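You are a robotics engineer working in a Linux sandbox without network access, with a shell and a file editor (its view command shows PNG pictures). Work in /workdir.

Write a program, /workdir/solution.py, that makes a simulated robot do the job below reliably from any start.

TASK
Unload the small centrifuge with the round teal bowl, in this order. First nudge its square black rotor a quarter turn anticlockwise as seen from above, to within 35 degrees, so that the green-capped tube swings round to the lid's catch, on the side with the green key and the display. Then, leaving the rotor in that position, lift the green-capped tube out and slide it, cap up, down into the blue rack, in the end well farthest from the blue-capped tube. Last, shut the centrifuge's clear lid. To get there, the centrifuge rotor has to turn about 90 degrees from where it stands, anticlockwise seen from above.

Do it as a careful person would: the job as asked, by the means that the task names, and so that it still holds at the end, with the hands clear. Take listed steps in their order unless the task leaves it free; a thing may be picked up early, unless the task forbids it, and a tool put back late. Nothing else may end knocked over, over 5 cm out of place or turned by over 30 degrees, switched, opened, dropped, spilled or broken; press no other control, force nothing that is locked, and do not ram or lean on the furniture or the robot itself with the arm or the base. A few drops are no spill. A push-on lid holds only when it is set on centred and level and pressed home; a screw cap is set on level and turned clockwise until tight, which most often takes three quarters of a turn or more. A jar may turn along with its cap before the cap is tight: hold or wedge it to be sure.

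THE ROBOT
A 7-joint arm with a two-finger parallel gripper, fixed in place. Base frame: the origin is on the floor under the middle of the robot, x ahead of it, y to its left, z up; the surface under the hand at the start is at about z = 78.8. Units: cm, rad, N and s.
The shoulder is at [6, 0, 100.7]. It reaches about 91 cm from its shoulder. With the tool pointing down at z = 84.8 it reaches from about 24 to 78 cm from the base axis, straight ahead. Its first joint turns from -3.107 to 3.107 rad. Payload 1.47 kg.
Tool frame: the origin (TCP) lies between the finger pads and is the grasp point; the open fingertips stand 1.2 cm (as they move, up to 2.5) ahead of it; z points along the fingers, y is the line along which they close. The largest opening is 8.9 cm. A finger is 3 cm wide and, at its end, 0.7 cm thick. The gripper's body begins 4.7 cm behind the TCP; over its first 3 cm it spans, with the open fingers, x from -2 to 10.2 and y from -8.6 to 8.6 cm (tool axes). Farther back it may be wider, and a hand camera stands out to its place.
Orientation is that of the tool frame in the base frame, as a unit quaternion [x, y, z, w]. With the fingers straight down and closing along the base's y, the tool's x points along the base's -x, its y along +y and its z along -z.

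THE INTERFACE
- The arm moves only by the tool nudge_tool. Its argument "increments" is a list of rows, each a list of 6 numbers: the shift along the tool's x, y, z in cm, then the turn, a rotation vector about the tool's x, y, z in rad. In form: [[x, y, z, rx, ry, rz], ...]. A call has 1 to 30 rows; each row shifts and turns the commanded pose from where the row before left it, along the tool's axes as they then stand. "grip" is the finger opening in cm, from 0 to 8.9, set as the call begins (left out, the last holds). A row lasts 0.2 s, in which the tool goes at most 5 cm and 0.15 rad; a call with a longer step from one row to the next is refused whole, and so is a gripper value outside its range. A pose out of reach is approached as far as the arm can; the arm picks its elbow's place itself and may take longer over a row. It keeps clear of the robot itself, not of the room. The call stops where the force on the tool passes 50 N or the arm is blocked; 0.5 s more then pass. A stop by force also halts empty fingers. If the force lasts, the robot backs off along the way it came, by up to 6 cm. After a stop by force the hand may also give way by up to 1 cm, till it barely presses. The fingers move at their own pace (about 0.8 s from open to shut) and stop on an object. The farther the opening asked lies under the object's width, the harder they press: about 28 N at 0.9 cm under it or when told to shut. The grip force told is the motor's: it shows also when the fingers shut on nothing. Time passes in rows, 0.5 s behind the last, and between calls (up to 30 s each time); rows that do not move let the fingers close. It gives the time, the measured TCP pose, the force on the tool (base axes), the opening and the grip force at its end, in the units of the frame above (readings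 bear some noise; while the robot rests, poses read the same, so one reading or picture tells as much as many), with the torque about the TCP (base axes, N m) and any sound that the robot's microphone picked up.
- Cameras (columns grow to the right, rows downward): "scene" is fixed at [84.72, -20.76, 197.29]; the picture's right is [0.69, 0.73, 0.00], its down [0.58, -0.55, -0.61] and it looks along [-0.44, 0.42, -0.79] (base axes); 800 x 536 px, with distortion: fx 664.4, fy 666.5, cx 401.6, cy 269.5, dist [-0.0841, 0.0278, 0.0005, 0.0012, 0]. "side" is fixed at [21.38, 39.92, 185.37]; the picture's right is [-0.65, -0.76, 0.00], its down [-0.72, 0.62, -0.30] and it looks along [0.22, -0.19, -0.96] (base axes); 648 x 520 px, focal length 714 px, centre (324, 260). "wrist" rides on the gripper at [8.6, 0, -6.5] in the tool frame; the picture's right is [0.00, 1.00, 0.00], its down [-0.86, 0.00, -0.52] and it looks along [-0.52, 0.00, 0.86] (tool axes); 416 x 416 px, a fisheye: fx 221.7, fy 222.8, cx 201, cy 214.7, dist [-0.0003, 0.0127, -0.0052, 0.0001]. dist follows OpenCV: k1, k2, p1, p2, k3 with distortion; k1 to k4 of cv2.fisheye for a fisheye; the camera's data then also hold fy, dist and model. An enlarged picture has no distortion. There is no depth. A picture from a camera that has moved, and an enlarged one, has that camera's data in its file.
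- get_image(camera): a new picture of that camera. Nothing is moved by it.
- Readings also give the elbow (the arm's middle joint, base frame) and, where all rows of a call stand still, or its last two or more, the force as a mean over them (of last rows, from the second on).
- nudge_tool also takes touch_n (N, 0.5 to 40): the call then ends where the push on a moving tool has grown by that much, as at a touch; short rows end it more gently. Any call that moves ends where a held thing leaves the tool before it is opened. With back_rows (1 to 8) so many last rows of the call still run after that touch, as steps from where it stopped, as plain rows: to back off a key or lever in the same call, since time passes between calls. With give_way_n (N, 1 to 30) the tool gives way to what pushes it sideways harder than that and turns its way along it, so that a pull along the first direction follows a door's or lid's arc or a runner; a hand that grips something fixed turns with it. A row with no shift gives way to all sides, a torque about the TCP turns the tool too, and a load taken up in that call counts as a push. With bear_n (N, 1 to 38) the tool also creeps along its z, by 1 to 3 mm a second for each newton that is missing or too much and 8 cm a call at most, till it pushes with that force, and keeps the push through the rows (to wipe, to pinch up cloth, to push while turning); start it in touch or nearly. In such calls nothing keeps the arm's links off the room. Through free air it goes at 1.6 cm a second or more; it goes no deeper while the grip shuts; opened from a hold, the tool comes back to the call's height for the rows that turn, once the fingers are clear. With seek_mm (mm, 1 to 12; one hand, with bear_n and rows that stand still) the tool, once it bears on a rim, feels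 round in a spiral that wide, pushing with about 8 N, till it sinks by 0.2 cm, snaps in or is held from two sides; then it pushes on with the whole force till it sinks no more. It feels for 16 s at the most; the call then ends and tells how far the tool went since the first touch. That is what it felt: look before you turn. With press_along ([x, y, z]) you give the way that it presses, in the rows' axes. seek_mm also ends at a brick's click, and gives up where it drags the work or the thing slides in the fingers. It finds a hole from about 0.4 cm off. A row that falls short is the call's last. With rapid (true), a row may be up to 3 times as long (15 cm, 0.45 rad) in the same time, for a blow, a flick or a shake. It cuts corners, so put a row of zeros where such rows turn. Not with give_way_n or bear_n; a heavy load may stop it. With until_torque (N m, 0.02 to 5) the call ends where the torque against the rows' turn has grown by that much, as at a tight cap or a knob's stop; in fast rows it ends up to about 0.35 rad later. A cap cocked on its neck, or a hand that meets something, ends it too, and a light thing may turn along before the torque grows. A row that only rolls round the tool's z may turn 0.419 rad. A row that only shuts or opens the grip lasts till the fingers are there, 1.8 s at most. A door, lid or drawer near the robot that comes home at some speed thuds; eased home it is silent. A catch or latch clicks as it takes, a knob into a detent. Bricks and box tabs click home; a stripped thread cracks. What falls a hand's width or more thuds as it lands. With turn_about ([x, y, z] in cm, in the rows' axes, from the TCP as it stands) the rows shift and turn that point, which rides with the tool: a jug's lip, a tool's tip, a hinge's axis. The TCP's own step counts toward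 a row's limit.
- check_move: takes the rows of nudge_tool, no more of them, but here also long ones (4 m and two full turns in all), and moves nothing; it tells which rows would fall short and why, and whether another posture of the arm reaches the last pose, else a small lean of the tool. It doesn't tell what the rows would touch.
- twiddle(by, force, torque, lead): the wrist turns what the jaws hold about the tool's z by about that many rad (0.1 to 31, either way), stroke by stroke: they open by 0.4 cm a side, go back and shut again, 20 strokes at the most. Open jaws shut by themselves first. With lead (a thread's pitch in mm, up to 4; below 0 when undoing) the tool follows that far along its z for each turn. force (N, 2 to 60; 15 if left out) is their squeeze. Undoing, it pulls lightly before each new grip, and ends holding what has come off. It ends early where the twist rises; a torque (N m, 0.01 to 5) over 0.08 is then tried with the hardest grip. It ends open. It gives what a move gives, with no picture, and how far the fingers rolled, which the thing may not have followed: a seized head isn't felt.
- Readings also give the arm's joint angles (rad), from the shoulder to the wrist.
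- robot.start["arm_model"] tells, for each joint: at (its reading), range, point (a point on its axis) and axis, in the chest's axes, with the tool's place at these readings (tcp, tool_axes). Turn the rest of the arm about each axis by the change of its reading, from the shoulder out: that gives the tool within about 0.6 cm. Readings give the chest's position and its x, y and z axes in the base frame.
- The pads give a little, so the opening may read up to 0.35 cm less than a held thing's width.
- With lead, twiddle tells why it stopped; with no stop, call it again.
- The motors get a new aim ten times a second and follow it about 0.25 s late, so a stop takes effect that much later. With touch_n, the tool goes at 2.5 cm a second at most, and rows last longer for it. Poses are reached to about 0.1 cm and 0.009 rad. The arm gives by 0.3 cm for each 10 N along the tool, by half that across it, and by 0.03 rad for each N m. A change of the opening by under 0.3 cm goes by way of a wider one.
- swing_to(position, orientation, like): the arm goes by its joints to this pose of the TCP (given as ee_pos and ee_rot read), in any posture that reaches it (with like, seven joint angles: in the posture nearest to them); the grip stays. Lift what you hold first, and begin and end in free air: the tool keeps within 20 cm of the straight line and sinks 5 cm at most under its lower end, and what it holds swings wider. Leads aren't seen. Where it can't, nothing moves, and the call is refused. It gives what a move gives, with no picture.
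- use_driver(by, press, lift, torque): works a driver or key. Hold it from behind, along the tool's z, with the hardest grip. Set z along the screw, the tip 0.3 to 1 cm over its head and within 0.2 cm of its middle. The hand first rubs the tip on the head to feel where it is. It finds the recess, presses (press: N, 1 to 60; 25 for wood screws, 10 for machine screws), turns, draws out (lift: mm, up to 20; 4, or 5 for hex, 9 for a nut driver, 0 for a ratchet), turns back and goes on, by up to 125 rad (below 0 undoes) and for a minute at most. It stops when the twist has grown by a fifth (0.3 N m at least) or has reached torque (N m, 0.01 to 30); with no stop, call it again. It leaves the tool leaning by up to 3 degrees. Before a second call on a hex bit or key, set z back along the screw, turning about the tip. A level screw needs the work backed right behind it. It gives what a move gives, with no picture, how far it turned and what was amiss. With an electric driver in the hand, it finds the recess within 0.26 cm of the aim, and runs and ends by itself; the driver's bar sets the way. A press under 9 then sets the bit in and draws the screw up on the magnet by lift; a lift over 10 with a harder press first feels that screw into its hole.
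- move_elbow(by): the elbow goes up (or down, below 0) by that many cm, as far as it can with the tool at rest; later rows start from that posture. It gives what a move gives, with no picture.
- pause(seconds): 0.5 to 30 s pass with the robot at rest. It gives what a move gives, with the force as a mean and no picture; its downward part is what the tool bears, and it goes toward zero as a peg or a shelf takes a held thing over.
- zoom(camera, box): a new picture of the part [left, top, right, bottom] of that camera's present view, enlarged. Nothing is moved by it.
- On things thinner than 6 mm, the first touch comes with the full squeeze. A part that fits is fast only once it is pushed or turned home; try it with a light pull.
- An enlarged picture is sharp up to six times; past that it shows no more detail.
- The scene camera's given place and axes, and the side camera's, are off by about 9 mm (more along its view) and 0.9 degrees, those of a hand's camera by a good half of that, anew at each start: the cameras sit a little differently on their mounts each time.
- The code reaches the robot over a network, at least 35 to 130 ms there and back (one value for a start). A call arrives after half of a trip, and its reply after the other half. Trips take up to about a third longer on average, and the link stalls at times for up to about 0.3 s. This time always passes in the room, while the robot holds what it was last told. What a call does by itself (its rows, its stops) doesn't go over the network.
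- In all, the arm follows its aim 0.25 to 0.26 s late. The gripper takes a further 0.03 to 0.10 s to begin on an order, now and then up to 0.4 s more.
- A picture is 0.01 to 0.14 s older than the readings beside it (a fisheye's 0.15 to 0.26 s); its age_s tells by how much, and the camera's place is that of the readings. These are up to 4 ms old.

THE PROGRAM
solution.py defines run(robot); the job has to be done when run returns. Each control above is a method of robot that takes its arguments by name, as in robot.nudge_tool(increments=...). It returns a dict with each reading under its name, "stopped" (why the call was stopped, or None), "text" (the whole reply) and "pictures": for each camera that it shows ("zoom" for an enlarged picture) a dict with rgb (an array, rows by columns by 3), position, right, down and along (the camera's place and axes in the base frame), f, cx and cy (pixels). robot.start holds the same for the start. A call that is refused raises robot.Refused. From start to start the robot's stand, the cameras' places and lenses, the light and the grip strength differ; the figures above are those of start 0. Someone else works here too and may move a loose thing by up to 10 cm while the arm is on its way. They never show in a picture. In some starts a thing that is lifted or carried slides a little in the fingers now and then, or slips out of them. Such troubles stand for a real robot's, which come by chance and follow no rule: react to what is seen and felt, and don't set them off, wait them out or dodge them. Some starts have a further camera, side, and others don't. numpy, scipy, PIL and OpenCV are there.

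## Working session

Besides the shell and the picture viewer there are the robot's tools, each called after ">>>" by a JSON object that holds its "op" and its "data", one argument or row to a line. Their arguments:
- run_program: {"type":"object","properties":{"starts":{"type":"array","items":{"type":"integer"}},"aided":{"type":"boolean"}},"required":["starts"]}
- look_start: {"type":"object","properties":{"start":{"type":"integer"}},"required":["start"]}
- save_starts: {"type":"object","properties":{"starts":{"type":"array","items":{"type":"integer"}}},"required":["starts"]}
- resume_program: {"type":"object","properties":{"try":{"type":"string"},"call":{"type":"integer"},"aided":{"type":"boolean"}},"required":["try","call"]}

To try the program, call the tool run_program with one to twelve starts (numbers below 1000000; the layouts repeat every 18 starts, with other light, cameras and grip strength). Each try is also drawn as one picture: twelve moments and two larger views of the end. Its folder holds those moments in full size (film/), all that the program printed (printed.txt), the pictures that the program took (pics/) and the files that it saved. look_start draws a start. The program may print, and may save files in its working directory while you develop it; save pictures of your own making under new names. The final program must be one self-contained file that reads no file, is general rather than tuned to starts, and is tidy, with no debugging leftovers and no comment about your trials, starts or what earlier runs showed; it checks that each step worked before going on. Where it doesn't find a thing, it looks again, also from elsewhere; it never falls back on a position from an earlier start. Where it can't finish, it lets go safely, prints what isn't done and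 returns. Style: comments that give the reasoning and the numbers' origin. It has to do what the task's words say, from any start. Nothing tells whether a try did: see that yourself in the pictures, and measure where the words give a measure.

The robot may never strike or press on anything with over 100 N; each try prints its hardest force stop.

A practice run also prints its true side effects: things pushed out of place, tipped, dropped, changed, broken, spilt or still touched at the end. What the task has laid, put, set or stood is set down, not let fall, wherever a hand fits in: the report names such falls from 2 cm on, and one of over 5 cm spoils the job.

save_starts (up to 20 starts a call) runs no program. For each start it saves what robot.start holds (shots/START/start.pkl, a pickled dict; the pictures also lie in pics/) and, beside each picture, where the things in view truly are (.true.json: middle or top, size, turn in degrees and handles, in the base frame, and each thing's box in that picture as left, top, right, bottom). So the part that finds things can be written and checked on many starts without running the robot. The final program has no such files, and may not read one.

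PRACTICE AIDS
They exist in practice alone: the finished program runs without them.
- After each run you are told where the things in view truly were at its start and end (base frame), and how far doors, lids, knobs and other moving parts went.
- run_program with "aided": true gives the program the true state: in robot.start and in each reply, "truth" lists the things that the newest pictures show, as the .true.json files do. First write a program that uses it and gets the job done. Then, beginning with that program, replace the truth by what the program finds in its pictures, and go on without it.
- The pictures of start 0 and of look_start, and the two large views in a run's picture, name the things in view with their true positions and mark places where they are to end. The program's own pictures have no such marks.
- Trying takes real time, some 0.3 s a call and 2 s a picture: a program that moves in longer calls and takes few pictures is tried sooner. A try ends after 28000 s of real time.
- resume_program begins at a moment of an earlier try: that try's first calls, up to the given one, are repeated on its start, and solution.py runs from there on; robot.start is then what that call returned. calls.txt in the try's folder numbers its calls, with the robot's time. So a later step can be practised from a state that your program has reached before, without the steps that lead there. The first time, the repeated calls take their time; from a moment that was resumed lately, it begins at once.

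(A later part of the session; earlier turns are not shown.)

>>> {"op": "run_program", "data": {
  "starts": [1,3,4,7],
  "aided": true
}}

```text
start 1: the program ran to its end; ended at 152 s after 94 calls; force stops 0; side effects: none; picture: runs/026_start1/film.png
truly, at the start (base frame, cm): centrifuge rotor middle [37.5, 44.6, 85.8], turned to 45.0 degrees (shut 0.0, open 360.0); sample tube middle [35.4, 46.7, 86.9], turned -45.0 degrees; blue rack fourth well top [55.8, 26.2, 79.2], turned -45.0 degrees; centrifuge lid middle [43.2, 50.3, 99.6], turned to 98.8 degrees (shut 0.0, open 100.0); tube cap middle [35.4, 46.7, 89.3], turned -45.0 degrees
truly, at the end (base frame, cm): centrifuge rotor middle [37.5, 44.6, 85.8], turned to 137.0 degrees (shut 0.0, open 360.0); sample tube middle [55.7, 26.2, 82.0], turned -1.0 degrees; blue rack fourth well top [55.7, 26.2, 79.2], turned -45.0 degrees; centrifuge lid middle [37.1, 44.2, 91.5], turned to -0.0 degrees (shut 0.0, open 100.0); centrifuge start key middle [33.7, 35.7, 83.5], slid to -0.0 (shut 0.0, open 0.2); tube cap middle [50.2, 31.8, 84.4], turned -45.0 degrees; mini centrifuge middle [36.3, 43.4, 85.2], turned -45.0 degrees; sample tube middle [50.2, 31.8, 82.0], turned -45.0 degrees; tube cap middle [55.7, 26.2, 84.4], turned -1.0 degrees; blue tube rack middle [53.0, 29.0, 80.4], turned -45.0 degrees; mini centrifuge cord middle [36.2, 55.0, 80.2]; mini centrifuge plug middle [38.1, 60.8, 80.9], turned -46.0 degrees; tube cap middle [68.3, 49.5, 85.7], turned -75.0 degrees; narrow tube rack middle [51.7, 61.4, 82.0], turned -45.0 degrees; tube cap middle [69.9, 51.1, 85.7], turned -50.0 degrees
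truly, parts that move: centrifuge rotor turns from 0 (shut) to 360 (open) degrees: 45 at the start, 42.4 to 137 on the way, 137 at the end; centrifuge lid turns from 0 (shut) to 100 (open) degrees: 98.8 at the start, -0 to 98.9 on the way, -0 at the end; centrifuge start key slides from 0 (shut) to 2 (open) mm: -0 at the start, -0 to -0 on the way, -0 at the end; side clamp switch turns from 0 (shut) to 24 (open) degrees: -0 at the start, -0 to -0 on the way, -0 at the end; tube clamp switch turns from 0 (shut) to 24 (open) degrees: -0 at the start, -0 to -0 on the way, -0 at the end; clamp jaw slides from 0 (shut) to 7 (open) mm: -0 at the start, -0 to -0 on the way, -0 at the end
case none
  feel_down depth 2.83
Done: the rotor is turned, the tube stands in the rack and the lid is shut.

start 3: the program ran to its end; ended at 148 s after 86 calls; force stops 0; side effects: none; picture: runs/026_start3/film.png
truly, at the start (base frame, cm): centrifuge rotor middle [37.5, 37.5, 85.8], turned to 45.0 degrees (shut 0.0, open 360.0); sample tube middle [35.4, 39.6, 86.9], turned -45.0 degrees; blue rack fourth well top [55.8, 19.2, 79.2], turned -45.0 degrees; centrifuge lid middle [43.2, 43.3, 99.6], turned to 98.8 degrees (shut 0.0, open 100.0)
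truly, at the end (base frame, cm): centrifuge rotor middle [37.5, 37.5, 85.8], turned to 132.2 degrees (shut 0.0, open 360.0); sample tube middle [55.7, 19.2, 82.0], turned 2.0 degrees; blue rack fourth well top [55.7, 19.1, 79.2], turned -46.0 degrees; centrifuge lid middle [37.1, 37.2, 91.5], turned to -0.0 degrees (shut 0.0, open 100.0); centrifuge start key middle [33.6, 28.6, 83.5], slid to -0.0 (shut 0.0, open 0.2); tube cap middle [50.2, 24.7, 84.4], turned -46.0 degrees; mini centrifuge middle [36.3, 36.4, 85.2], turned -45.0 degrees; sample tube middle [50.2, 24.7, 82.0], turned -46.0 degrees; tube cap middle [55.7, 19.2, 84.4], turned 2.0 degrees; blue tube rack middle [53.0, 21.9, 80.4], turned -46.0 degrees; mini centrifuge cord middle [36.2, 47.9, 80.2]; mini centrifuge plug middle [38.1, 53.7, 80.9], turned -46.0 degrees; narrow tube rack middle [51.7, 54.4, 82.0], turned -45.0 degrees; tube cap middle [68.2, 42.4, 85.7], turned -75.0 degrees
truly, parts that move: centrifuge rotor turns from 0 (shut) to 360 (open) degrees: 45 at the start, 45 to 134.7 on the way, 132.2 at the end; centrifuge lid turns from 0 (shut) to 100 (open) degrees: 98.8 at the start, -0 to 98.9 on the way, -0 at the end; centrifuge start key slides from 0 (shut) to 2 (open) mm: -0 at the start, -0 to -0 on the way, -0 at the end; side clamp switch turns from 0 (shut) to 24 (open) degrees: -0 at the start, -0 to -0 on the way, -0 at the end; tube clamp switch turns from 0 (shut) to 24 (open) degrees: -0 at the start, -0 to -0 on the way, -0 at the end; clamp jaw slides from 0 (shut) to 7 (open) mm: -0 at the start, -0 to -0 on the way, -0 at the end
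case none
  pinch [0.22 0.   1.24]
  feel_down depth 2.90
Done: the rotor is turned, the tube stands in the rack and the lid is shut.

start 4: the program ran to its end; ended at 269 s after 172 calls; force stops 1, the hardest at 50 N; side effects: none; picture: runs/026_start4/film.png
truly, at the start (base frame, cm): centrifuge rotor middle [37.5, 44.6, 85.8], turned to 45.0 degrees (shut 0.0, open 360.0); sample tube middle [35.4, 46.7, 86.9], turned -45.0 degrees; blue rack fourth well top [55.8, 26.2, 79.2], turned -45.0 degrees; centrifuge lid middle [43.2, 50.3, 99.6], turned to 98.8 degrees (shut 0.0, open 100.0); tube cap middle [35.4, 46.7, 89.3], turned -45.0 degrees; centrifuge start key middle [33.7, 35.7, 83.5], slid to -0.0 (shut 0.0, open 0.2)
truly, at the end (base frame, cm): centrifuge rotor middle [37.4, 44.6, 85.8], turned to 137.9 degrees (shut 0.0, open 360.0); sample tube middle [55.9, 26.2, 82.0], turned -2.0 degrees; blue rack fourth well top [55.9, 26.2, 79.2], turned -45.0 degrees; centrifuge lid middle [37.1, 44.3, 91.5], turned to -0.0 degrees (shut 0.0, open 100.0); centrifuge start key middle [33.6, 35.7, 83.5], slid to -0.0 (shut 0.0, open 0.2); tube cap middle [50.4, 31.7, 84.4], turned -45.0 degrees; mini centrifuge middle [36.3, 43.5, 85.2], turned -45.0 degrees; sample tube middle [50.4, 31.7, 82.0], turned -45.0 degrees; tube cap middle [55.9, 26.2, 84.4], turned -2.0 degrees; blue tube rack middle [53.1, 29.0, 80.4], turned -45.0 degrees; mini centrifuge cord middle [36.1, 55.0, 80.2]; mini centrifuge plug middle [38.1, 60.8, 80.9], turned -47.0 degrees; tube cap middle [68.3, 49.5, 85.7], turned -75.0 degrees; narrow tube rack middle [51.7, 61.4, 82.0], turned -45.0 degrees; tube cap middle [69.9, 51.1, 85.7], turned -50.0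 degrees
truly, parts that move: centrifuge rotor turns from 0 (shut) to 360 (open) degrees: 45 at the start, 36.6 to 137.9 on the way, 137.9 at the end; centrifuge lid turns from 0 (shut) to 100 (open) degrees: 98.8 at the start, -0 to 99.3 on the way, -0 at the end; centrifuge start key slides from 0 (shut) to 2 (open) mm: -0 at the start, -0 to -0 on the way, -0 at the end; side clamp switch turns from 0 (shut) to 24 (open) degrees: -0 at the start, -0 to -0 on the way, -0 at the end; tube clamp switch turns from 0 (shut) to 24 (open) degrees: -0 at the start, -0 to -0 on the way, -0 at the end; clamp jaw slides from 0 (shut) to 7 (open) mm: -0 at the start, -0 to -0 on the way, -0 at the end
case lidfar
  feel_down caught 0.04
  feel_down caught 0.46
  feel_down depth 0.46
  feel_down caught 0.47
  feel_down depth 0.47
  feel_down depth 2.82
Trouble in shut_lid: the lid doesn't come home.
Done: the rotor is turned, the tube stands in the rack and the lid is shut.

start 7: the program ran to its end; ended at 311 s after 180 calls; force stops 0; side effects: blank was dropped, not set down; picture: runs/026_start7/film.png
truly, at the start (base frame, cm): centrifuge rotor middle [37.5, 44.6, 85.8], turned to 45.0 degrees (shut 0.0, open 360.0); sample tube middle [35.3, 46.7, 86.9], turned -45.0 degrees; blue rack fourth well top [55.8, 26.3, 79.2], turned -45.0 degrees; centrifuge lid middle [43.2, 50.3, 99.6], turned to 98.8 degrees (shut 0.0, open 100.0); tube cap middle [35.3, 46.7, 89.3], turned -45.0 degrees; centrifuge start key middle [33.6, 35.7, 83.5], slid to -0.0 (shut 0.0, open 0.2); tube cap middle [50.3, 31.8, 84.4], turned -45.0 degrees; mini centrifuge middle [36.3, 43.5, 85.2], turned -45.0 degrees; sample tube middle [50.3, 31.8, 82.0], turned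 -45.0 degrees; blue tube rack middle [53.0, 29.0, 80.4], turned -45.0 degrees
truly, at the end (base frame, cm): centrifuge rotor middle [37.5, 44.6, 85.8], turned to 134.5 degrees (shut 0.0, open 360.0); sample tube middle [55.7, 26.3, 82.0], turned -79.0 degrees; blue rack fourth well top [55.7, 26.3, 79.2], turned -45.0 degrees; centrifuge lid middle [37.1, 44.2, 91.5], turned to -0.0 degrees (shut 0.0, open 100.0); centrifuge start key middle [33.6, 35.7, 83.5], slid to -0.0 (shut 0.0, open 0.2); tube cap middle [50.2, 31.8, 84.4], turned -45.0 degrees; mini centrifuge middle [36.3, 43.5, 85.2], turned -45.0 degrees; sample tube middle [50.2, 31.8, 82.0], turned -45.0 degrees; tube cap middle [55.7, 26.3, 84.4], turned -79.0 degrees; blue tube rack middle [53.0, 29.0, 80.4], turned -45.0 degrees; mini centrifuge cord middle [36.2, 55.0, 80.2]; mini centrifuge plug middle [38.1, 60.8, 80.9], turned -46.0 degrees; tube cap middle [68.2, 49.5, 85.7], turned -75.0 degrees; narrow tube rack middle [51.7, 61.5, 82.0], turned -45.0 degrees
truly, parts that move: centrifuge rotor turns from 0 (shut) to 360 (open) degrees: 45 at the start, 44.4 to 135.1 on the way, 134.5 at the end; centrifuge lid turns from 0 (shut) to 100 (open) degrees: 98.8 at the start, -0 to 98.9 on the way, -0 at the end; centrifuge start key slides from 0 (shut) to 2 (open) mm: -0 at the start, -0 to -0 on the way, -0 at the end; side clamp switch turns from 0 (shut) to 24 (open) degrees: -0 at the start, -0 to -0 on the way, -0 at the end; tube clamp switch turns from 0 (shut) to 24 (open) degrees: -0 at the start, -0 to -0 on the way, -0 at the end; clamp jaw slides from 0 (shut) to 7 (open) mm: -0 at the start, -0 to -0 on the way, -0 at the end
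case [20, 12]
DROP at [42.91, 34.63, 100.47]
Trouble in move_tube: the arm didn't get to [ 46.   31.8 100.5]: the held thing left the tool.
  find_stray [42.93 34.68 83.98] None
  pinch [ 0.2  -0.    1.36]
DROP at [43.0, 34.46, 100.38]
Trouble in move_tube: the arm didn't get to [ 42.9  34.7 118.8]: the held thing left the tool.
  find_stray [43.03 34.22 84.07] None
  feel_down caught 0.46
  feel_down depth 0.51
  feel_down depth 2.86
Done: the rotor is turned, the tube stands in the rack and the lid is shut.
```

```bash
cd /workdir && ls && ls runs | tail -5 && cat runs/026_start4/calls.txt | head -150
```

```text
dev
pics
runs
shots
solution.py
start0
025_start7
026_start1
026_start3
026_start4
026_start7
1 0.1 s get_image
2 3.4 s nudge_tool
3 4.6 s nudge_tool
4 4.7 s get_image
5 6.4 s nudge_tool
6 7.6 s nudge_tool
7 7.7 s get_image
8 8.2 s zoom
9 8.4 s zoom
10 12.7 s nudge_tool
11 19.0 s nudge_tool
12 20.2 s nudge_tool
13 20.6 s zoom
14 24.8 s nudge_tool
15 26.0 s nudge_tool
16 28.2 s nudge_tool
17 29.5 s nudge_tool
18 29.6 s zoom
19 30.4 s zoom
20 31.6 s nudge_tool
21 34.3 s nudge_tool
22 35.5 s nudge_tool
23 39.4 s nudge_tool
24 41.8 s nudge_tool
25 43.3 s nudge_tool
26 45.7 s nudge_tool
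27 46.9 s nudge_tool
28 47.0 s zoom
29 49.7 s nudge_tool
30 50.9 s nudge_tool
31 53.6 s nudge_tool
32 54.8 s nudge_tool
33 58.9 s nudge_tool
34 62.5 s nudge_tool
35 64.0 s nudge_tool
36 65.2 s nudge_tool
37 66.6 s nudge_tool
38 67.9 s nudge_tool
39 68.0 s zoom
40 68.1 s get_image
41 70.2 s nudge_tool
42 71.5 s nudge_tool
43 74.7 s nudge_tool
44 75.9 s nudge_tool
45 81.0 s nudge_tool
46 82.2 s nudge_tool
47 82.3 s get_image
48 82.5 s zoom
49 82.6 s zoom
50 84.3 s nudge_tool
51 85.5 s nudge_tool
52 88.7 s nudge_tool
53 90.0 s nudge_tool
54 97.4 s nudge_tool
55 98.7 s nudge_tool
56 98.8 s zoom
57 100.2 s nudge_tool
58 101.5 s nudge_tool
59 105.1 s nudge_tool
60 106.1 s nudge_tool
61 108.7 s nudge_tool
62 110.0 s nudge_tool
63 112.0 s nudge_tool
64 113.2 s nudge_tool
65 113.3 s zoom
66 116.3 s nudge_tool
67 117.5 s nudge_tool
68 119.7 s nudge_tool
69 121.3 s nudge_tool
70 122.6 s nudge_tool
71 122.7 s get_image
72 123.0 s zoom
73 123.1 s zoom
74 126.7 s nudge_tool
75 126.8 s zoom
76 127.1 s zoom
77 129.3 s nudge_tool
78 130.6 s nudge_tool
79 131.9 s nudge_tool
80 133.1 s nudge_tool
81 134.9 s nudge_tool
82 135.1 s zoom
83 137.6 s nudge_tool
84 138.8 s nudge_tool
85 138.9 s zoom
86 139.1 s zoom
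87 141.3 s nudge_tool
88 142.6 s nudge_tool
89 143.8 s nudge_tool
90 145.0 s nudge_tool
91 146.2 s nudge_tool
92 147.5 s nudge_tool
93 148.7 s nudge_tool
94 149.9 s nudge_tool
95 151.1 s nudge_tool
96 152.4 s nudge_tool
97 154.2 s nudge_tool
98 155.6 s nudge_tool
99 155.7 s zoom
100 158.4 s nudge_tool
101 159.6 s nudge_tool
102 159.8 s zoom
103 159.9 s zoom
104 162.2 s nudge_tool
105 163.4 s nudge_tool
106 164.7 s nudge_tool
107 166.7 s nudge_tool
108 168.1 s nudge_tool
109 168.2 s zoom
110 170.9 s nudge_tool
111 172.1 s nudge_tool
112 172.3 s zoom
113 172.4 s zoom
114 174.7 s nudge_tool
115 175.9 s nudge_tool
116 177.2 s nudge_tool
117 178.4 s nudge_tool
118 179.6 s nudge_tool
119 180.9 s nudge_tool
120 182.1 s nudge_tool
121 184.3 s nudge_tool
122 188.8 s nudge_tool
123 188.9 s zoom
124 190.6 s nudge_tool
125 192.8 s nudge_tool
126 194.1 s nudge_tool
127 194.2 s get_image
128 194.4 s zoom
129 194.5 s zoom
130 194.7 s get_image
131 197.0 s nudge_tool
132 198.2 s nudge_tool
133 200.8 s nudge_tool
134 202.0 s nudge_tool
135 202.2 s get_image
136 203.7 s nudge_tool
137 204.9 s nudge_tool
138 205.0 s get_image
139 205.5 s zoom
140 205.7 s zoom
141 205.8 s zoom
142 208.0 s nudge_tool
143 209.3 s nudge_tool
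144 213.2 s nudge_tool
145 214.4 s nudge_tool
146 225.7 s nudge_tool
147 229.6 s nudge_tool
148 231.8 s nudge_tool
149 233.1 s nudge_tool
150 235.1 s nudge_tool
```

```bash
cd /workdir && cat dev/build.sh && wc -l dev/p*.py && cat dev/p3_robot.py
```

```text
cd /workdir/dev; cat p1_vision.py p2_tube.py p3_robot.py p4_task.py > ../solution.py; python3 -m pyflakes ../solution.py 2>/dev/null; python3 -c "import ast;ast.parse(open('../solution.py').read())"
  413 dev/p1_vision.py
   76 dev/p2_tube.py
  137 dev/p3_robot.py
  496 dev/p4_task.py
 1122 total


# ---------------------------------------------------------------- the robot

class Arm:
    """Takes the tool to poses in the base frame.

    Rows add to the commanded pose, not to the measured one, so that pose is tracked here as aim.
    """

    def __init__(self, robot):
        self.robot = robot
        self.read(robot.start)
        self.aim = self.position, self.rotation

    def read(self, reply):
        self.position = np.array(reply["ee_pos"], float)
        self.rotation = Rotation.from_quat(reply["ee_rot"]).as_matrix()
        self.gap = reply["finger_gap"]

    def resync(self):
        """Takes the reading as the aim, except for a turn that is within the arm's own scatter."""
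        drift = Rotation.from_matrix(self.aim[1].T @ self.rotation).magnitude()
        self.aim = self.position, self.aim[1] if drift < 0.014 else self.rotation

    def rows(self, poses, step):
        """Splits the way through the poses into rows; each comes with the pose where it ends."""
        position, rotation = self.aim
        for goal, goal_rotation in poses:
            shift, spin = goal - position, Rotation.from_matrix(rotation.T @ goal_rotation).as_rotvec()
            count = 1 + int(max(np.linalg.norm(shift) / step, np.linalg.norm(spin) / 0.14))
            for _ in range(count):
                row = np.concatenate([rotation.T @ shift, spin]) / count
                position, rotation = position + shift / count, rotation @ turn(spin / count)
                yield row.tolist(), (position, rotation)
        # Two still rows, because the arm lags by 0.25 s and a wrist picture by as much again.
        yield from [([0.0] * 6, (position, rotation))] * 2

    def follow(self, poses, step=4.0, **options):
        """Runs through the poses, step cm a row at most. Tells why it ended early, or None."""
        rows = list(self.rows(poses, step))
        for first in range(0, len(rows), 30):
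            increments, aims = zip(*rows[first:first + 30])
            reply = self.robot.nudge_tool(increments=list(increments), **options)
            self.read(reply)
            self.aim = aims[-1]
            if reply["stopped"] or np.linalg.norm(self.position - self.aim[0]) > 1.0:
                self.resync()
                return reply["stopped"] or "it fell short"
        return None

    def way_to(self, position, rotation):
        """The poses that lead there. The last joint can't roll the camera through the shoulder's side."""
        rolls = [wrap(bearing(axes[:, 0]) - bearing(place - SHOULDER)) for place, axes in (self.aim, (position, rotation))]
        if abs(rolls[1] - rolls[0]) < deg(150):
            return [(position, rotation)]
        halfway = (self.aim[0] + position) / 2
        return [(halfway, pointing_down(bearing(halfway - SHOULDER) + np.mean(rolls))), (position, rotation)]

    def go(self, position, rotation=None, step=4.0, **options):
        """A move through free air, corrected once if the tracked aim has drifted from the reading."""
        rotation = self.aim[1] if rotation is None else rotation
        for again in (False, True):
            if again:
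                self.resync()
            why = self.follow(self.way_to(position, rotation), step, **options)
            if why:
                raise Trouble(f"the arm didn't get to {np.round(position, 1)}: {why}")
            if np.linalg.norm(self.position - position) < 0.15:
                return

    def rise(self, z, step=4.0):
        if self.position[2] < z - 0.2:
            self.go(at_height(self.aim[0], z), step=step)

    def feel_down(self, z, force, step=0.15):
        """Sinks to height z, slowly enough for a stop to add under 7 N. Tells whether it touched."""
        position, rotation = self.aim
        return self.follow([(position + (z - self.position[2]) * UP, rotation)], step, touch_n=force) is not None

    def grip(self, opening):
        self.read(self.robot.nudge_tool(increments=[[0.0] * 6], grip=opening))

    def steer(self, point, goal):
        """Brings a point that rides with the tool over goal, to about 0.03 cm.

        The arm rounds its aim to steps of about 0.11 cm and 0.009 rad. One step of lean moves a
        point 6 cm ahead by half a step, so shifts and leans take turns and the best pose is kept.
        """
        tried = []
        for trial in range(8):
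            lever = self.rotation @ point
            miss = at_height(goal - self.position - lever, 0)
            distance, (position, rotation) = np.linalg.norm(miss), self.aim
            if distance < 0.035:
                return
            tried.append((distance, self.aim))
            if distance > 0.09 or trial % 3 == 2:
                position = position + miss
            else:
                rotation = turn(np.cross(lever, miss) / (lever @ lever)) @ rotation
            self.follow([(position, rotation)])
        self.follow([min(tried, key=lambda trial: trial[0])[1]])


class Cameras:
    """Takes pictures; the wrist camera's come with the pose that its fitted mount gives."""

    def __init__(self, robot, arm):
        self.robot, self.arm = robot, arm
        self.names = sorted(robot.start["pictures"])
        self.lens = robot.start["pictures"]["wrist"]
        self.gain = white_gain(self.lens["rgb"])
        self.mount = WristMount(self.lens, arm.position, arm.rotation)

    def on_wrist(self, picture):
        return View(picture, self.gain, *self.mount.pose(self.arm.position, self.arm.rotation))

    def look(self, name="wrist"):
        picture = self.robot.get_image(camera=name)["pictures"][name]
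        return self.on_wrist(picture) if name == "wrist" else View(picture, white_gain(picture["rgb"]))

    def enlarge(self, point, half):
        whole = self.on_wrist(self.lens)
        reach, size = half * whole.pixels_per_cm(point), np.array(whole.rgb.shape[1::-1])
        middle = np.clip(whole.project(point), reach, size - reach)
        box = [int(edge) for edge in (*(middle - reach), *(middle + reach))]
        return self.robot.zoom(camera="wrist", box=box)["pictures"]["zoom"]

    def zoom(self, point, half):
        """An enlarged wrist view of what lies within half cm of point."""
        return self.on_wrist(self.enlarge(point, half))

    def zoom_on_fingers(self):
        """An enlarged view, in the tool frame, of the fingers and the length of a tube ahead of them."""
        picture = self.enlarge(self.arm.position + 3.3 * self.arm.rotation[:, 2], 4.2)
        return View(picture, self.gain, *self.mount.pose(np.zeros(3), np.eye(3)))
```

```bash
cd /workdir && cat dev/p4_task.py
```

```text
# ---------------------------------------------------------------- the job

HIGH = BENCH + 36           # a height for the TCP at which the fingertips clear the open lid by 4 cm
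AJAR = 3.4                  # an opening that passes the cap and still fits into the bowl
GUARD = 8                   # a push that ends a move towards things; well over the force's noise
ROTOR_TOLERANCE = deg(10)   # well inside the task's 35 degrees
ROLL_LIMIT = deg(152)       # the last joint's range, less what it needs when the tool leans

# The rack: the middle of the goal well's mouth, and the direction from there to the blue cap.
Rack = namedtuple("Rack", "well direction")


def within_wrist_range(heading, place, room=0.0):
    """The nearest heading that the last joint allows over place, with room to roll clockwise from it."""
    outward = bearing(place - SHOULDER)
    roll = wrap(heading - outward - room / 2) + room / 2
    return outward + np.clip(roll, room - ROLL_LIMIT, ROLL_LIMIT)


def upright(hold, heading):
    """The tool axes that stand the held tube upright, with the camera's side towards heading."""
    axis = hold.foot - hold.top
    return pointing_down(heading) @ turn([0, -np.arctan2(axis[0], axis[2]), 0])


class Job:
    """The three steps. Each begins by looking, so that it can be begun again after a trouble."""

    def __init__(self, robot):
        self.arm = Arm(robot)
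        self.cameras = Cameras(robot, self.arm)
        self.hub = None         # the middle of the rotor's top
        self.front = None       # the direction from there to the catch
        self.rack = None
        self.sightings = []     # the survey's views, kept until a touch has checked their height

    # ------------------------------------------------------------ getting about

    def holding(self):
        """Is the opening about that of the cap (1.9 cm) or of the tube under it (1.6 cm)?"""
        return 1.1 < self.arm.gap < 2.4

    def climb(self):
        """Lifts the hand till it clears the open lid. A held tube reaches 4 cm past the fingertips."""
        level, (position, rotation) = HIGH + (4 if self.holding() else 0), self.arm.aim
        if position[2] < level - 0.2:
            self.arm.go(within_reach(at_height(position, level), rotation))
        return level

    def hop(self, position, rotation, **options):
        """Goes up, over the open lid and down again, to position or as near to it as the arm reaches."""
        level = max(self.climb(), position[2])
        self.arm.go(within_reach(at_height(position, level), rotation), rotation, **options)
        if position[2] < level:
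            self.arm.go(within_reach(position, rotation), rotation, touch_n=GUARD)

    def look_down_on(self, place):
        """Puts the wrist camera straight above place, with the shut fingers on the robot's side."""
        rotation = pointing_down(bearing(place - SHOULDER) + deg(45))
        self.hop(at_height(place - CAMERA_OUT * rotation[:, 0], HIGH), rotation, grip=0)

    def guesses(self, spotter, near=None):
        """Yields rough places of a thing: from each camera, and then again with the arm elsewhere."""
        for lookout in (None, deg(80), deg(40), deg(0)):
            if lookout is not None:
                self.hop(at_height(SHOULDER + polar(38, lookout), HIGH + 5), pointing_down(lookout + deg(60)))
            for name in self.cameras.names:
                yield from spotter(self.cameras.look(name), near)

    # ------------------------------------------------------------ the rotor

    def find_centrifuge(self):
        """Finds the hub and the catch, with the wrist camera straight above the bowl."""
        height = BENCH + ROTOR_TOP if self.hub is None else self.hub[2]
        for guess in self.guesses(spot_bowl, self.hub):
            rim = at_height(guess, height + RIM_OVER_ROTOR)
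            for _ in range(3):
                self.look_down_on(rim)
                view = self.cameras.look()
                rim = find_rim(view, rim, 13)
                if rim is None or level_distance(rim, view.origin) < 3:
                    break
            front = None if rim is None else find_front(self.cameras.zoom(rim, 10), rim)
            if front is not None:
                self.hub, self.front = at_height(rim, height), front
                return
        raise Trouble("no camera shows the centrifuge")

    def work_heading(self):
        """The camera's side away from the lid, as far as that leaves the wrist room for a stroke."""
        return within_wrist_range(self.front, self.hub, room=deg(105))

    def work_pose(self, lift=11, roll=0.0):
        """The TCP over the rotor's front well; from 11 cm up, the camera sees the whole rotor."""
        return self.hub + polar(ROTOR_WELL_ORBIT, self.front, lift), pointing_down(self.work_heading() - roll)

    def survey(self):
        """Sees the rotor's wells from three poses, which fixes the camera's mount and the hub."""
        self.find_centrifuge()
        self.sightings = []
        # The first look is from above; the others differ in height and by a quarter roll.
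        for pose in (None, self.work_pose(lift=14), self.work_pose(roll=deg(90))):
            if pose is not None:
                self.arm.go(at_height(pose[0], self.arm.aim[0][2]), pose[1])
                self.arm.go(*pose, touch_n=GUARD)
            view = self.cameras.zoom(self.hub + 2 * UP, 9)
            rim = find_rim(view, self.hub + RIM_OVER_ROTOR * UP, 2.5)
            centres, places = ([], []) if rim is None else find_rotor_wells(view, rim - RIM_OVER_ROTOR * UP)
            if len(centres) < 2:
                raise Trouble("the rotor's wells don't show")
            rays = unit(centres - view.origin) @ view.axes.T
            self.sightings.append((self.arm.position, self.arm.rotation, rays, places))
            self.hub, misfit = self.cameras.mount.fit(self.sightings, at_height(rim, BENCH + ROTOR_TOP), 0.2)
        # Four times what a well's centre is good for: more means that something has moved.
        if misfit > 0.06:
            raise Trouble("the views of the rotor don't agree")

    def see_rotor(self):
        """Measures the hub afresh. Gives the direction of one well, and that of the tube's well or None."""
        for _ in range(3):
            view = self.cameras.zoom(self.hub + 2 * UP, 8.5)
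            centres, places = find_rotor_wells(view, self.hub)
            if len(centres) >= 2:
                hub, angle, misfit = fit_pattern(centres, places)
                if misfit < 0.1 and level_distance(hub, self.hub) < 1:
                    self.hub = hub
                    # The wells give the exact angle; the cap only tells which well is the tube's.
                    taken = [well for well in angle + np.pi / 2 * np.arange(4)
                             if find_cap(view, self.cap_in_rotor(well), 0.7) is not None]
                    return angle, taken[0] if taken else None
            self.find_centrifuge()
            self.hop(*self.work_pose())
        raise Trouble("the rotor's wells don't show")

    def cap_in_rotor(self, well):
        """The middle of the cap of a tube that stands in the well in that direction."""
        return self.hub + polar(ROTOR_WELL_ORBIT, well, CAP_OVER_ROTOR - CAP_LENGTH / 2)

    def stroke_rotor(self, tube, sweep):
        """Sets the shut fingertips on the rotor, a quarter turn ahead of the tube, and swings them round."""
        heading = self.work_heading() - max(sweep, 0)

        def pose(angle, z):
            tip = self.hub + polar(ROTOR_WELL_ORBIT, tube + np.pi / 2 + angle)
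            return at_height(tip, z), pointing_down(heading + angle)

        contact = self.hub[2] + TIP
        self.arm.go(*pose(0, contact + 6), grip=0)
        self.arm.go(*pose(0, contact + 2), touch_n=GUARD)
        if not self.arm.feel_down(contact - 2, 3):
            raise Trouble("the fingertips don't find the rotor")
        # The touch gives the rotor's height better than the views did, and with it the mount.
        contact = self.arm.position[2]
        self.hub[2] = contact - TIP
        if self.sightings:
            self.cameras.mount.fit(self.sightings, self.hub, 0.03)
            self.sightings = []
        # The rotor runs freely, so the friction of a light push takes it along.
        angles = np.linspace(0, sweep, 2 + int(abs(sweep) / deg(5)))[1:]
        self.arm.follow([pose(angle, contact) for angle in angles], bear_n=4)
        self.arm.resync()
        self.arm.rise(contact + 6)
        self.arm.go(*self.work_pose())

    def turn_rotor(self):
        self.survey()
        for _ in range(4):
            _, tube = self.see_rotor()
            if tube is None:
                raise Trouble("no green cap shows in the rotor")
            # Anticlockwise, unless a stroke has overshot.
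            sweep = wrap(self.front - tube - np.pi / 2) + np.pi / 2
            if abs(sweep) < ROTOR_TOLERANCE:
                return
            self.stroke_rotor(tube, min(sweep, deg(100)))
        raise Trouble("the rotor doesn't follow the fingers")

    def keep_rotor(self):
        """Checks that the emptied well still faces the catch, and turns it back if it has been jogged."""
        for _ in range(3):
            drift = wrap(4 * (self.see_rotor()[0] - self.front)) / 4
            if abs(drift) < 2 * ROTOR_TOLERANCE:
                return
            self.hop(*self.work_pose())
            self.stroke_rotor(self.front + drift, -drift)
        raise Trouble("the rotor doesn't stay in its position")

    # ------------------------------------------------------------ the rack

    def bench(self):
        """The bench's height, from the rotor's, which the fingers have felt."""
        return self.hub[2] - ROTOR_TOP

    def find_rack(self):
        """Finds the rack and ends over it, from another side each time in case a well is hidden."""
        near = None if self.rack is None else self.rack.well
        for guess, roll in zip(self.guesses(spot_rack, near), cycle(deg([90, 0, 150]))):
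            self.hop(at_height(guess, BENCH + 26), pointing_down(bearing(guess - SHOULDER) + roll))
            if self.see_rack(guess):
                return
        raise Trouble("no camera shows the rack")

    def see_rack(self, near):
        """Looks for the rack from where the hand is. Tells whether it showed."""
        rough = outline_rack(self.cameras.look(), at_height(near, self.bench() + RACK_TOP))
        return rough is not None and self.measure_rack(Rack(*rough))

    def measure_rack(self, rack):
        """Measures the wells of a roughly known rack. Tells whether they fit its pitch."""
        view = self.cameras.zoom(rack.well + polar(RACK_PITCH, rack.direction), 6.5)
        centres, places = find_rack_wells(view, *rack)
        if len(centres) < 2:
            return False
        well, direction, misfit = fit_pattern(centres, places)
        if misfit < 0.12:
            self.rack = Rack(well, direction)
        return misfit < 0.12

    def seat(self):
        """Where the top of the cap is when the tube stands in the goal well."""
        return self.rack.well + (TUBE_LENGTH - RACK_WELL_DEPTH) * UP

    def tube_in_rack(self):
        """From over the rack: does the green cap show at its seat?"""
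        cap = self.seat() - CAP_LENGTH / 2 * UP
        return find_cap(self.cameras.zoom(cap, 4), cap, 0.5) is not None

    # ------------------------------------------------------------ taking and leaving the tube

    def pinch(self, cap, rotation, shift=0.0):
        """Takes the cap from above, with the fingers shifted off its middle. Gives that in the tool frame."""
        # In the rotor, this leaves 0.25 cm under the fingertips, and the pads take the whole cap.
        grasp = cap + shift - (TIP + 0.25 - CAP_OVER_ROTOR + CAP_LENGTH / 2) * rotation[:, 2]
        self.arm.go(grasp + 3.5 * UP, rotation, grip=AJAR)
        # Beside a lying tube the tips meet the bench up to 1 cm early; on the cap itself, 2 cm.
        if self.arm.feel_down(grasp[2], 3, step=0.3) and self.arm.position[2] > grasp[2] + 1.5:
            raise Trouble("the fingers don't pass the cap")
        self.arm.grip(0)
        if not self.holding():
            raise Trouble("the fingers don't get hold of the tube")
        # The pads have centred it between them.
        held = self.arm.rotation.T @ (cap - self.arm.position) * [1, 0, 1]
        # Slowly for as long as the tube may be in a well.
        self.arm.rise(self.arm.position[2] + 4, step=0.6)
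        return held

    def release(self):
        """Lowers the tube till it bears on the bench, and lets go. Gives the tool's pose at that moment."""
        if not self.arm.feel_down(self.bench() + 1, 2.5):
            raise Trouble("the bench isn't under the tube")
        pose = self.arm.position, self.arm.rotation
        self.arm.grip(AJAR)
        self.arm.rise(self.arm.position[2] + 4, step=1.0)
        return pose

    def set_aside(self, flip=0.0):
        """Sets the held tube down on a free stretch of bench, on the robot's side of the rack."""
        near = at_height(self.rack.well - polar(6, bearing(self.rack.well - SHOULDER)), self.bench())
        self.look_down_on(near)
        place = find_free_spot(self.cameras.look(), near)
        self.hop(place + (TUBE_LENGTH + 3) * UP, pointing_down(bearing(place - SHOULDER) + deg(90) - flip))
        return self.release()

    def let_go(self):
        """Leaves nothing in the fingers, and lifts them clear."""
        self.arm.resync()
        carrying = self.holding() and self.rack is not None
        if not carrying:
            self.arm.grip(AJAR)
        # Straight and slowly at first, in case the tube is in a well or between the open fingers.
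        self.arm.rise(min(self.arm.position[2] + 4, BENCH + 20), step=0.6)
        if carrying:
            self.set_aside()
        self.climb()

    def find_stray(self):
        """Finds a tube that has slipped: its cap's middle, and the direction to its foot if it lies."""
        key = self.hub + polar(KEY_ORBIT, self.front + KEY_TURN, RIM_OVER_ROTOR - KEY_UNDER_RIM)
        for cap in self.guesses(spot_cap, (self.hub + self.rack.well) / 2):
            # A step sideways gives the height. It goes round the hub, so that the bowl hides nothing.
            aside, lines = polar(12, bearing(cap - self.hub) + np.pi / 2), []
            for shift in (0, 1, 0):
                self.look_down_on(cap + shift * aside)
                view = self.cameras.zoom(cap, 8)
                patches = small_patches(view, cap, 4)
                if not patches:
                    break
                patch = min(patches, key=lambda points: level_distance(points.mean(0), cap))
                lines.append((view.origin, unit(patch.mean(0) - view.origin)))
                cap = meeting_point(lines) if len(lines) > 1 else patch.mean(0)
                if np.linalg.norm(cap - key) < 1.5 or not 0 < cap[2] - self.bench() < 16:
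                    break
            else:
                return cap, lying_heading(view, patch)
        raise Trouble("no camera shows the tube")

    def roomiest_grip(self, cap, lying):
        """The shift along a lying tube, and the heading, that keep the hand off the rack and the bowl."""
        wells = [self.rack.well + polar(k * RACK_PITCH, self.rack.direction) for k in range(4)]

        def room(grip):
            shift, heading = grip
            fingers = [cap + shift + polar(side * (AJAR / 2 + 0.5), heading + np.pi / 2) for side in (-1, 1)]
            # Lower than the rim, the hand reaches 11 cm out on the camera's side and 6 cm on the other.
            body = [cap + shift + polar(out, heading) for out in (11, 6, -6)]
            # The rack reaches 2.8 cm from its wells. A gap of 3 cm is as good as any wider one.
            return min(3, *(level_distance(finger, well) - 2.8 for finger in fingers for well in wells),
                       *(level_distance(part, self.hub) - RIM_OUTER_R for part in fingers + body))

        # The fingers end flush with the cap's top, its lower edge or the foot.
        return max(((polar(along, lying), lying + flip) for along in (0.9, -0.9, 3.7) for flip in (0, np.pi)), key=room)

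    def take_stray(self):
        """Takes a tube that has slipped, so that it hangs from the fingers by its cap again."""
        cap, lying = self.find_stray()
        outward, out = bearing(cap - self.hub), level_distance(cap, self.hub)
        # A standing cap is pinched along the bowl's wall, which leaves the fingers most room.
        shift, heading = np.zeros(3), outward if lying is None else lying
        if out < RIM_INNER_R and cap[2] < self.hub[2] + RIM_OVER_ROTOR + 1:
            # The corners of the open fingers need 2.1 cm from their middle to that wall.
            shift = polar(-max(out + 2.1 - RIM_INNER_R, 0), outward)
        elif lying is not None:
            shift, heading = self.roomiest_grip(cap, lying)
        rotation = pointing_down(within_wrist_range(heading, cap))
        self.hop(cap + shift + 6 * UP, rotation, grip=AJAR)
        held = self.pinch(cap, rotation, shift)
        if lying is None:
            self.climb()
        else:
            self.stand_up(held, heading - lying)

    def stand_up(self, held, flip):
        """Turns a tube that lies across the fingers, its foot on the camera's side unless flip is a half turn.

        The hand can lean by 45 degrees either way before it meets the bench. So the tube is laid down,
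        taken with the hand leaning one way, stood up with it leaning the other way, and taken from above.
        """
        position, rotation = self.set_aside(flip)
        cap = at_height(position + rotation @ held, self.bench() + CAP_R)
        down = pointing_down(bearing(rotation[:, 0]) - flip)
        self.hop(cap + 6 * UP, down)
        held = self.pinch(cap, down @ turn([0, deg(45), 0]))
        self.arm.rise(cap[2] + TUBE_LENGTH + 3)
        # A lying tube slopes by 2 degrees, because its cap is wider than its foot.
        leaning = down @ turn([0, deg(-43), 0])
        self.arm.go(cap + TUBE_LENGTH * UP - leaning @ held, leaning, touch_n=GUARD)
        position, rotation = self.release()
        self.pinch(position + rotation @ held, down)

    def take_tube(self):
        self.hop(*self.work_pose())
        _, tube = self.see_rotor()
        if tube is None:
            self.take_stray()
        else:
            self.pinch(self.cap_in_rotor(tube), self.work_pose()[1])
            self.arm.rise(self.hub[2] + RIM_OVER_ROTOR + TUBE_LENGTH + 4, step=1.5)

    # ------------------------------------------------------------ into the rack

    def see_hold(self, foot_too=False):
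        """Measures how the tube lies in the fingers now; it may have slid since the last look."""
        view = self.cameras.zoom_on_fingers()
        hold = find_hold(view) if self.holding() else None
        if hold is None:
            raise Trouble("the tube doesn't hang in the fingers")
        return refine_foot(view, hold) if foot_too else hold

    def rack_pose(self, hold, lift):
        """The pose that stands the tube upright over the well, its foot lift over the mouth.

        The camera looks along the rack, turned by 25 degrees so that the blue cap hides no well.
        """
        rotation = upright(hold, within_wrist_range(self.rack.direction + deg(25), self.rack.well))
        return self.rack.well + lift * UP - rotation @ hold.foot, rotation

    def carry_to_rack(self):
        """Brings the foot to 6 cm over the goal well, which is 3 cm over the blue cap. Gives the hold there."""
        hold = self.see_hold()
        for _ in range(3):
            position, rotation = self.rack_pose(hold, 6)
            if level_distance(self.arm.position, self.hub) < 10:
                # Out sideways first, so that the hand passes the open lid at a distance.
                side = polar(1, self.front + np.pi / 2)
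                self.arm.go(self.arm.aim[0] + 15 * np.sign(side @ (position - self.hub)) * side, step=2.5)
            self.arm.rise(position[2])
            self.arm.go(within_reach(at_height(position, self.arm.aim[0][2]), rotation), rotation, step=2.5)
            self.arm.go(position, rotation, step=2.5)
            expected = self.rack.well
            if not self.see_rack(expected):
                self.find_rack()
            elif level_distance(self.rack.well, expected) < 1.5:
                return self.see_hold()
        raise Trouble("the rack doesn't stay in one place")

    def insert(self):
        """Slides the held tube down the goal well, where its foot has only 0.1 cm of play."""
        hold = self.carry_to_rack()
        # A foot that lands on the mouth's edge is lifted and aimed again: first at the middle,
        # because the arm's own scatter is as large as the play, then round about it.
        for offset in [np.zeros(3)] * 4 + [polar(r, a) for r in (0.1, 0.2) for a in deg([0, 180, 60, 240, 120, 300])]:
            touched = self.arm.follow([self.rack_pose(hold, 1.2)], step=1.0, touch_n=4)
            if touched or not self.measure_rack(self.rack):
                hold = self.carry_to_rack()
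                continue
            hold = self.see_hold(foot_too=True)
            self.arm.go(*self.rack_pose(hold, 0.25), step=0.5)
            self.arm.steer(hold.foot, self.rack.well + self.arm.rotation @ offset)
            # The TCP's height when the foot is level with the mouth. Past the mouth's edge it may push harder.
            mouth = self.rack.well[2] - (self.arm.rotation @ hold.foot)[2]
            self.arm.feel_down(mouth - 0.6, 2.5)
            if self.arm.position[2] < mouth - 0.3:
                self.arm.feel_down(mouth - RACK_WELL_DEPTH - 0.5, 6)
            # The cap's height tells the depth even if the tube has slid in the fingers.
            cap = self.arm.position + self.arm.rotation @ self.see_hold().top
            if cap[2] < self.seat()[2] + 0.4:
                return
            self.arm.rise(mouth + 1.2, step=0.5)
        raise Trouble("the tube doesn't go into the well")

    def move_tube(self):
        self.find_rack()
        # A tube that slips at the last moment falls into the well by itself.
        if self.tube_in_rack():
            return
        if not self.holding():
            self.take_tube()
        self.insert()
        self.arm.grip(AJAR)
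        self.arm.rise(self.arm.position[2] + 9, step=1.5)
        if not (self.see_rack(self.rack.well) and self.tube_in_rack()):
            raise Trouble("the tube doesn't show in the well")

    # ------------------------------------------------------------ the lid

    def lid_pose(self, angle):
        """The shut fingertips 1 cm behind the lid's tab, when the lid is open by angle.

        Behind the upright lid they lean outwards by up to 27 degrees, for the arm's reach.
        """
        hinge = self.hub + polar(-HINGE_BACK, self.front, HINGE_OVER_ROTOR)
        axis = polar(1, self.front - np.pi / 2)
        tip = hinge + turn(angle * axis) @ polar(TAB_REACH, self.front, 1.0)
        rotation = turn(-angle / 4 * axis) @ pointing_down(self.front - np.pi / 2)
        return tip - TIP * rotation[:, 2], rotation

    def tab_at_catch(self):
        """From above the bowl: does the lid's teal tab show just outside the rim, over the white housing?"""
        tab = self.hub + np.array([[polar(RIM_OUTER_R + out, self.front + angle, HINGE_OVER_ROTOR)
                                    for angle in deg([-6, 0, 6])] for out in (0.6, 0.9, 1.2)])
        return painted(self.cameras.zoom(self.hub, 11).sample(tab), TEAL).mean() > 0.6

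    def shut_lid(self):
        self.find_centrifuge()
        if self.tab_at_catch():
            # The lid is down already, and only needs pressing.
            self.hop(*self.lid_pose(deg(8)))
        else:
            self.keep_rotor()
            # The lid opens to 100 degrees; the fingers come down behind it and take it along its arc.
            self.hop(*self.lid_pose(deg(108)))
            self.arm.follow([self.lid_pose(angle) for angle in deg(np.arange(104, 0, -4))], touch_n=10)
        # A shut lid's top is level with its hinge.
        home = self.hub[2] + HINGE_OVER_ROTOR + TIP
        pressed = self.arm.feel_down(home - 1, 6) and abs(self.arm.position[2] - home) < 0.3
        self.look_down_on(self.hub)
        if not (pressed and self.tab_at_catch()):
            raise Trouble("the lid doesn't come home")


def attempt(robot, action):
    """Runs one action and tells whether it worked; if not, it prints why."""
    try:
        action()
        return True
    except (Trouble, robot.Refused) as why:
        print(f"Trouble in {action.__name__}: {why}.")
        return False


def run(robot):
    job = Job(robot)
    steps = [("turning the rotor", job.turn_rotor), ("moving the tube", job.move_tube), ("shutting the lid", job.shut_lid)]
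    for done, (_, step) in enumerate(steps):
        for _ in range(4):
            if attempt(robot, step):
                break
            # Letting go can itself be cut short, by a tube that slips on the way.
            if not attempt(robot, job.let_go):
                attempt(robot, job.let_go)
        else:
            print(f"Not done: {', '.join(name for name, _ in steps[done:])}.")
            return
    print("Done: the rotor is turned, the tube stands in the rack and the lid is shut.")
```

```bash
cd /workdir && ls runs/026_start4 runs/026_start4/film; cat runs/026_start4/printed.txt; tail -20 runs/026_start4/calls.txt; cat dev/h_misc.py; cat dev/test.sh
```

```text
runs/026_start4:
calls.txt
film
film.png
pics
printed.txt
solution.py

runs/026_start4/film:
00_0s.png
01_13s.png
02_36s.png
03_54s.png
04_68s.png
05_89s.png
06_120s.png
07_143s.png
08_168s.png
09_195s.png
10_238s.png
11_269s.png
case lidfar
  feel_down caught 0.04
  feel_down caught 0.46
  feel_down depth 0.46
  feel_down caught 0.47
  feel_down depth 0.47
  feel_down depth 2.82
Trouble in shut_lid: the lid doesn't come home.
Done: the rotor is turned, the tube stands in the rack and the lid is shut.
153 237.7 s nudge_tool
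154 237.8 s get_image
155 239.3 s nudge_tool
156 240.5 s nudge_tool
157 240.6 s get_image
158 242.3 s nudge_tool
159 243.6 s nudge_tool
160 243.7 s get_image
161 244.1 s zoom
162 244.2 s zoom
163 246.3 s nudge_tool
164 247.5 s nudge_tool
165 255.6 s nudge_tool
166 256.8 s nudge_tool
167 262.5 s nudge_tool
168 264.7 s nudge_tool
169 265.9 s nudge_tool
170 267.9 s nudge_tool
171 269.2 s nudge_tool
172 269.3 s zoom
_run=run
def once(name,before):
    f=getattr(Job,name); st={'n':0}
    def g(self,*a,**k):
        st['n']+=1
        if st['n']==1: before(self)
        return f(self,*a,**k)
    g.__name__=name; setattr(Job,name,g)
def run(robot):
    o=pick(robot,OPTIONS); print('case',o)
    if isinstance(o,list): return _run(Dropper(robot,o))
    if o=='never':
        def ins(self): self.carry_to_rack(); raise Trouble('test')
        Job.insert=ins
    if o=='jog':
        def j(self): self.hop(*self.work_pose()); self.stroke_rotor(self.front,deg(-32))
        once('shut_lid',j)
    if o=='lidmiss':
        def j(self): self.hub=self.hub+polar(8,self.front+np.pi/2)
        once('lid_pose',j)
    if o=='lidshort':
        def j(self): self.hub=self.hub+polar(3,self.front)
        once('lid_pose',j)
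    if o=='lidfar':
        def j(self): self.hub=self.hub+polar(-3,self.front)
        once('lid_pose',j)
    if o=='stale':
        def j(self): self.hub=self.hub+polar(7,self.front+1.0)
        once('take_tube',j)
    _run(robot)
# usage: sh dev/test.sh harnessfile 'OPTIONS=...'
sh /workdir/dev/build.sh; cd /workdir; cat dev/harness.py dev/$1 >> solution.py; echo "$2" >> solution.py
```

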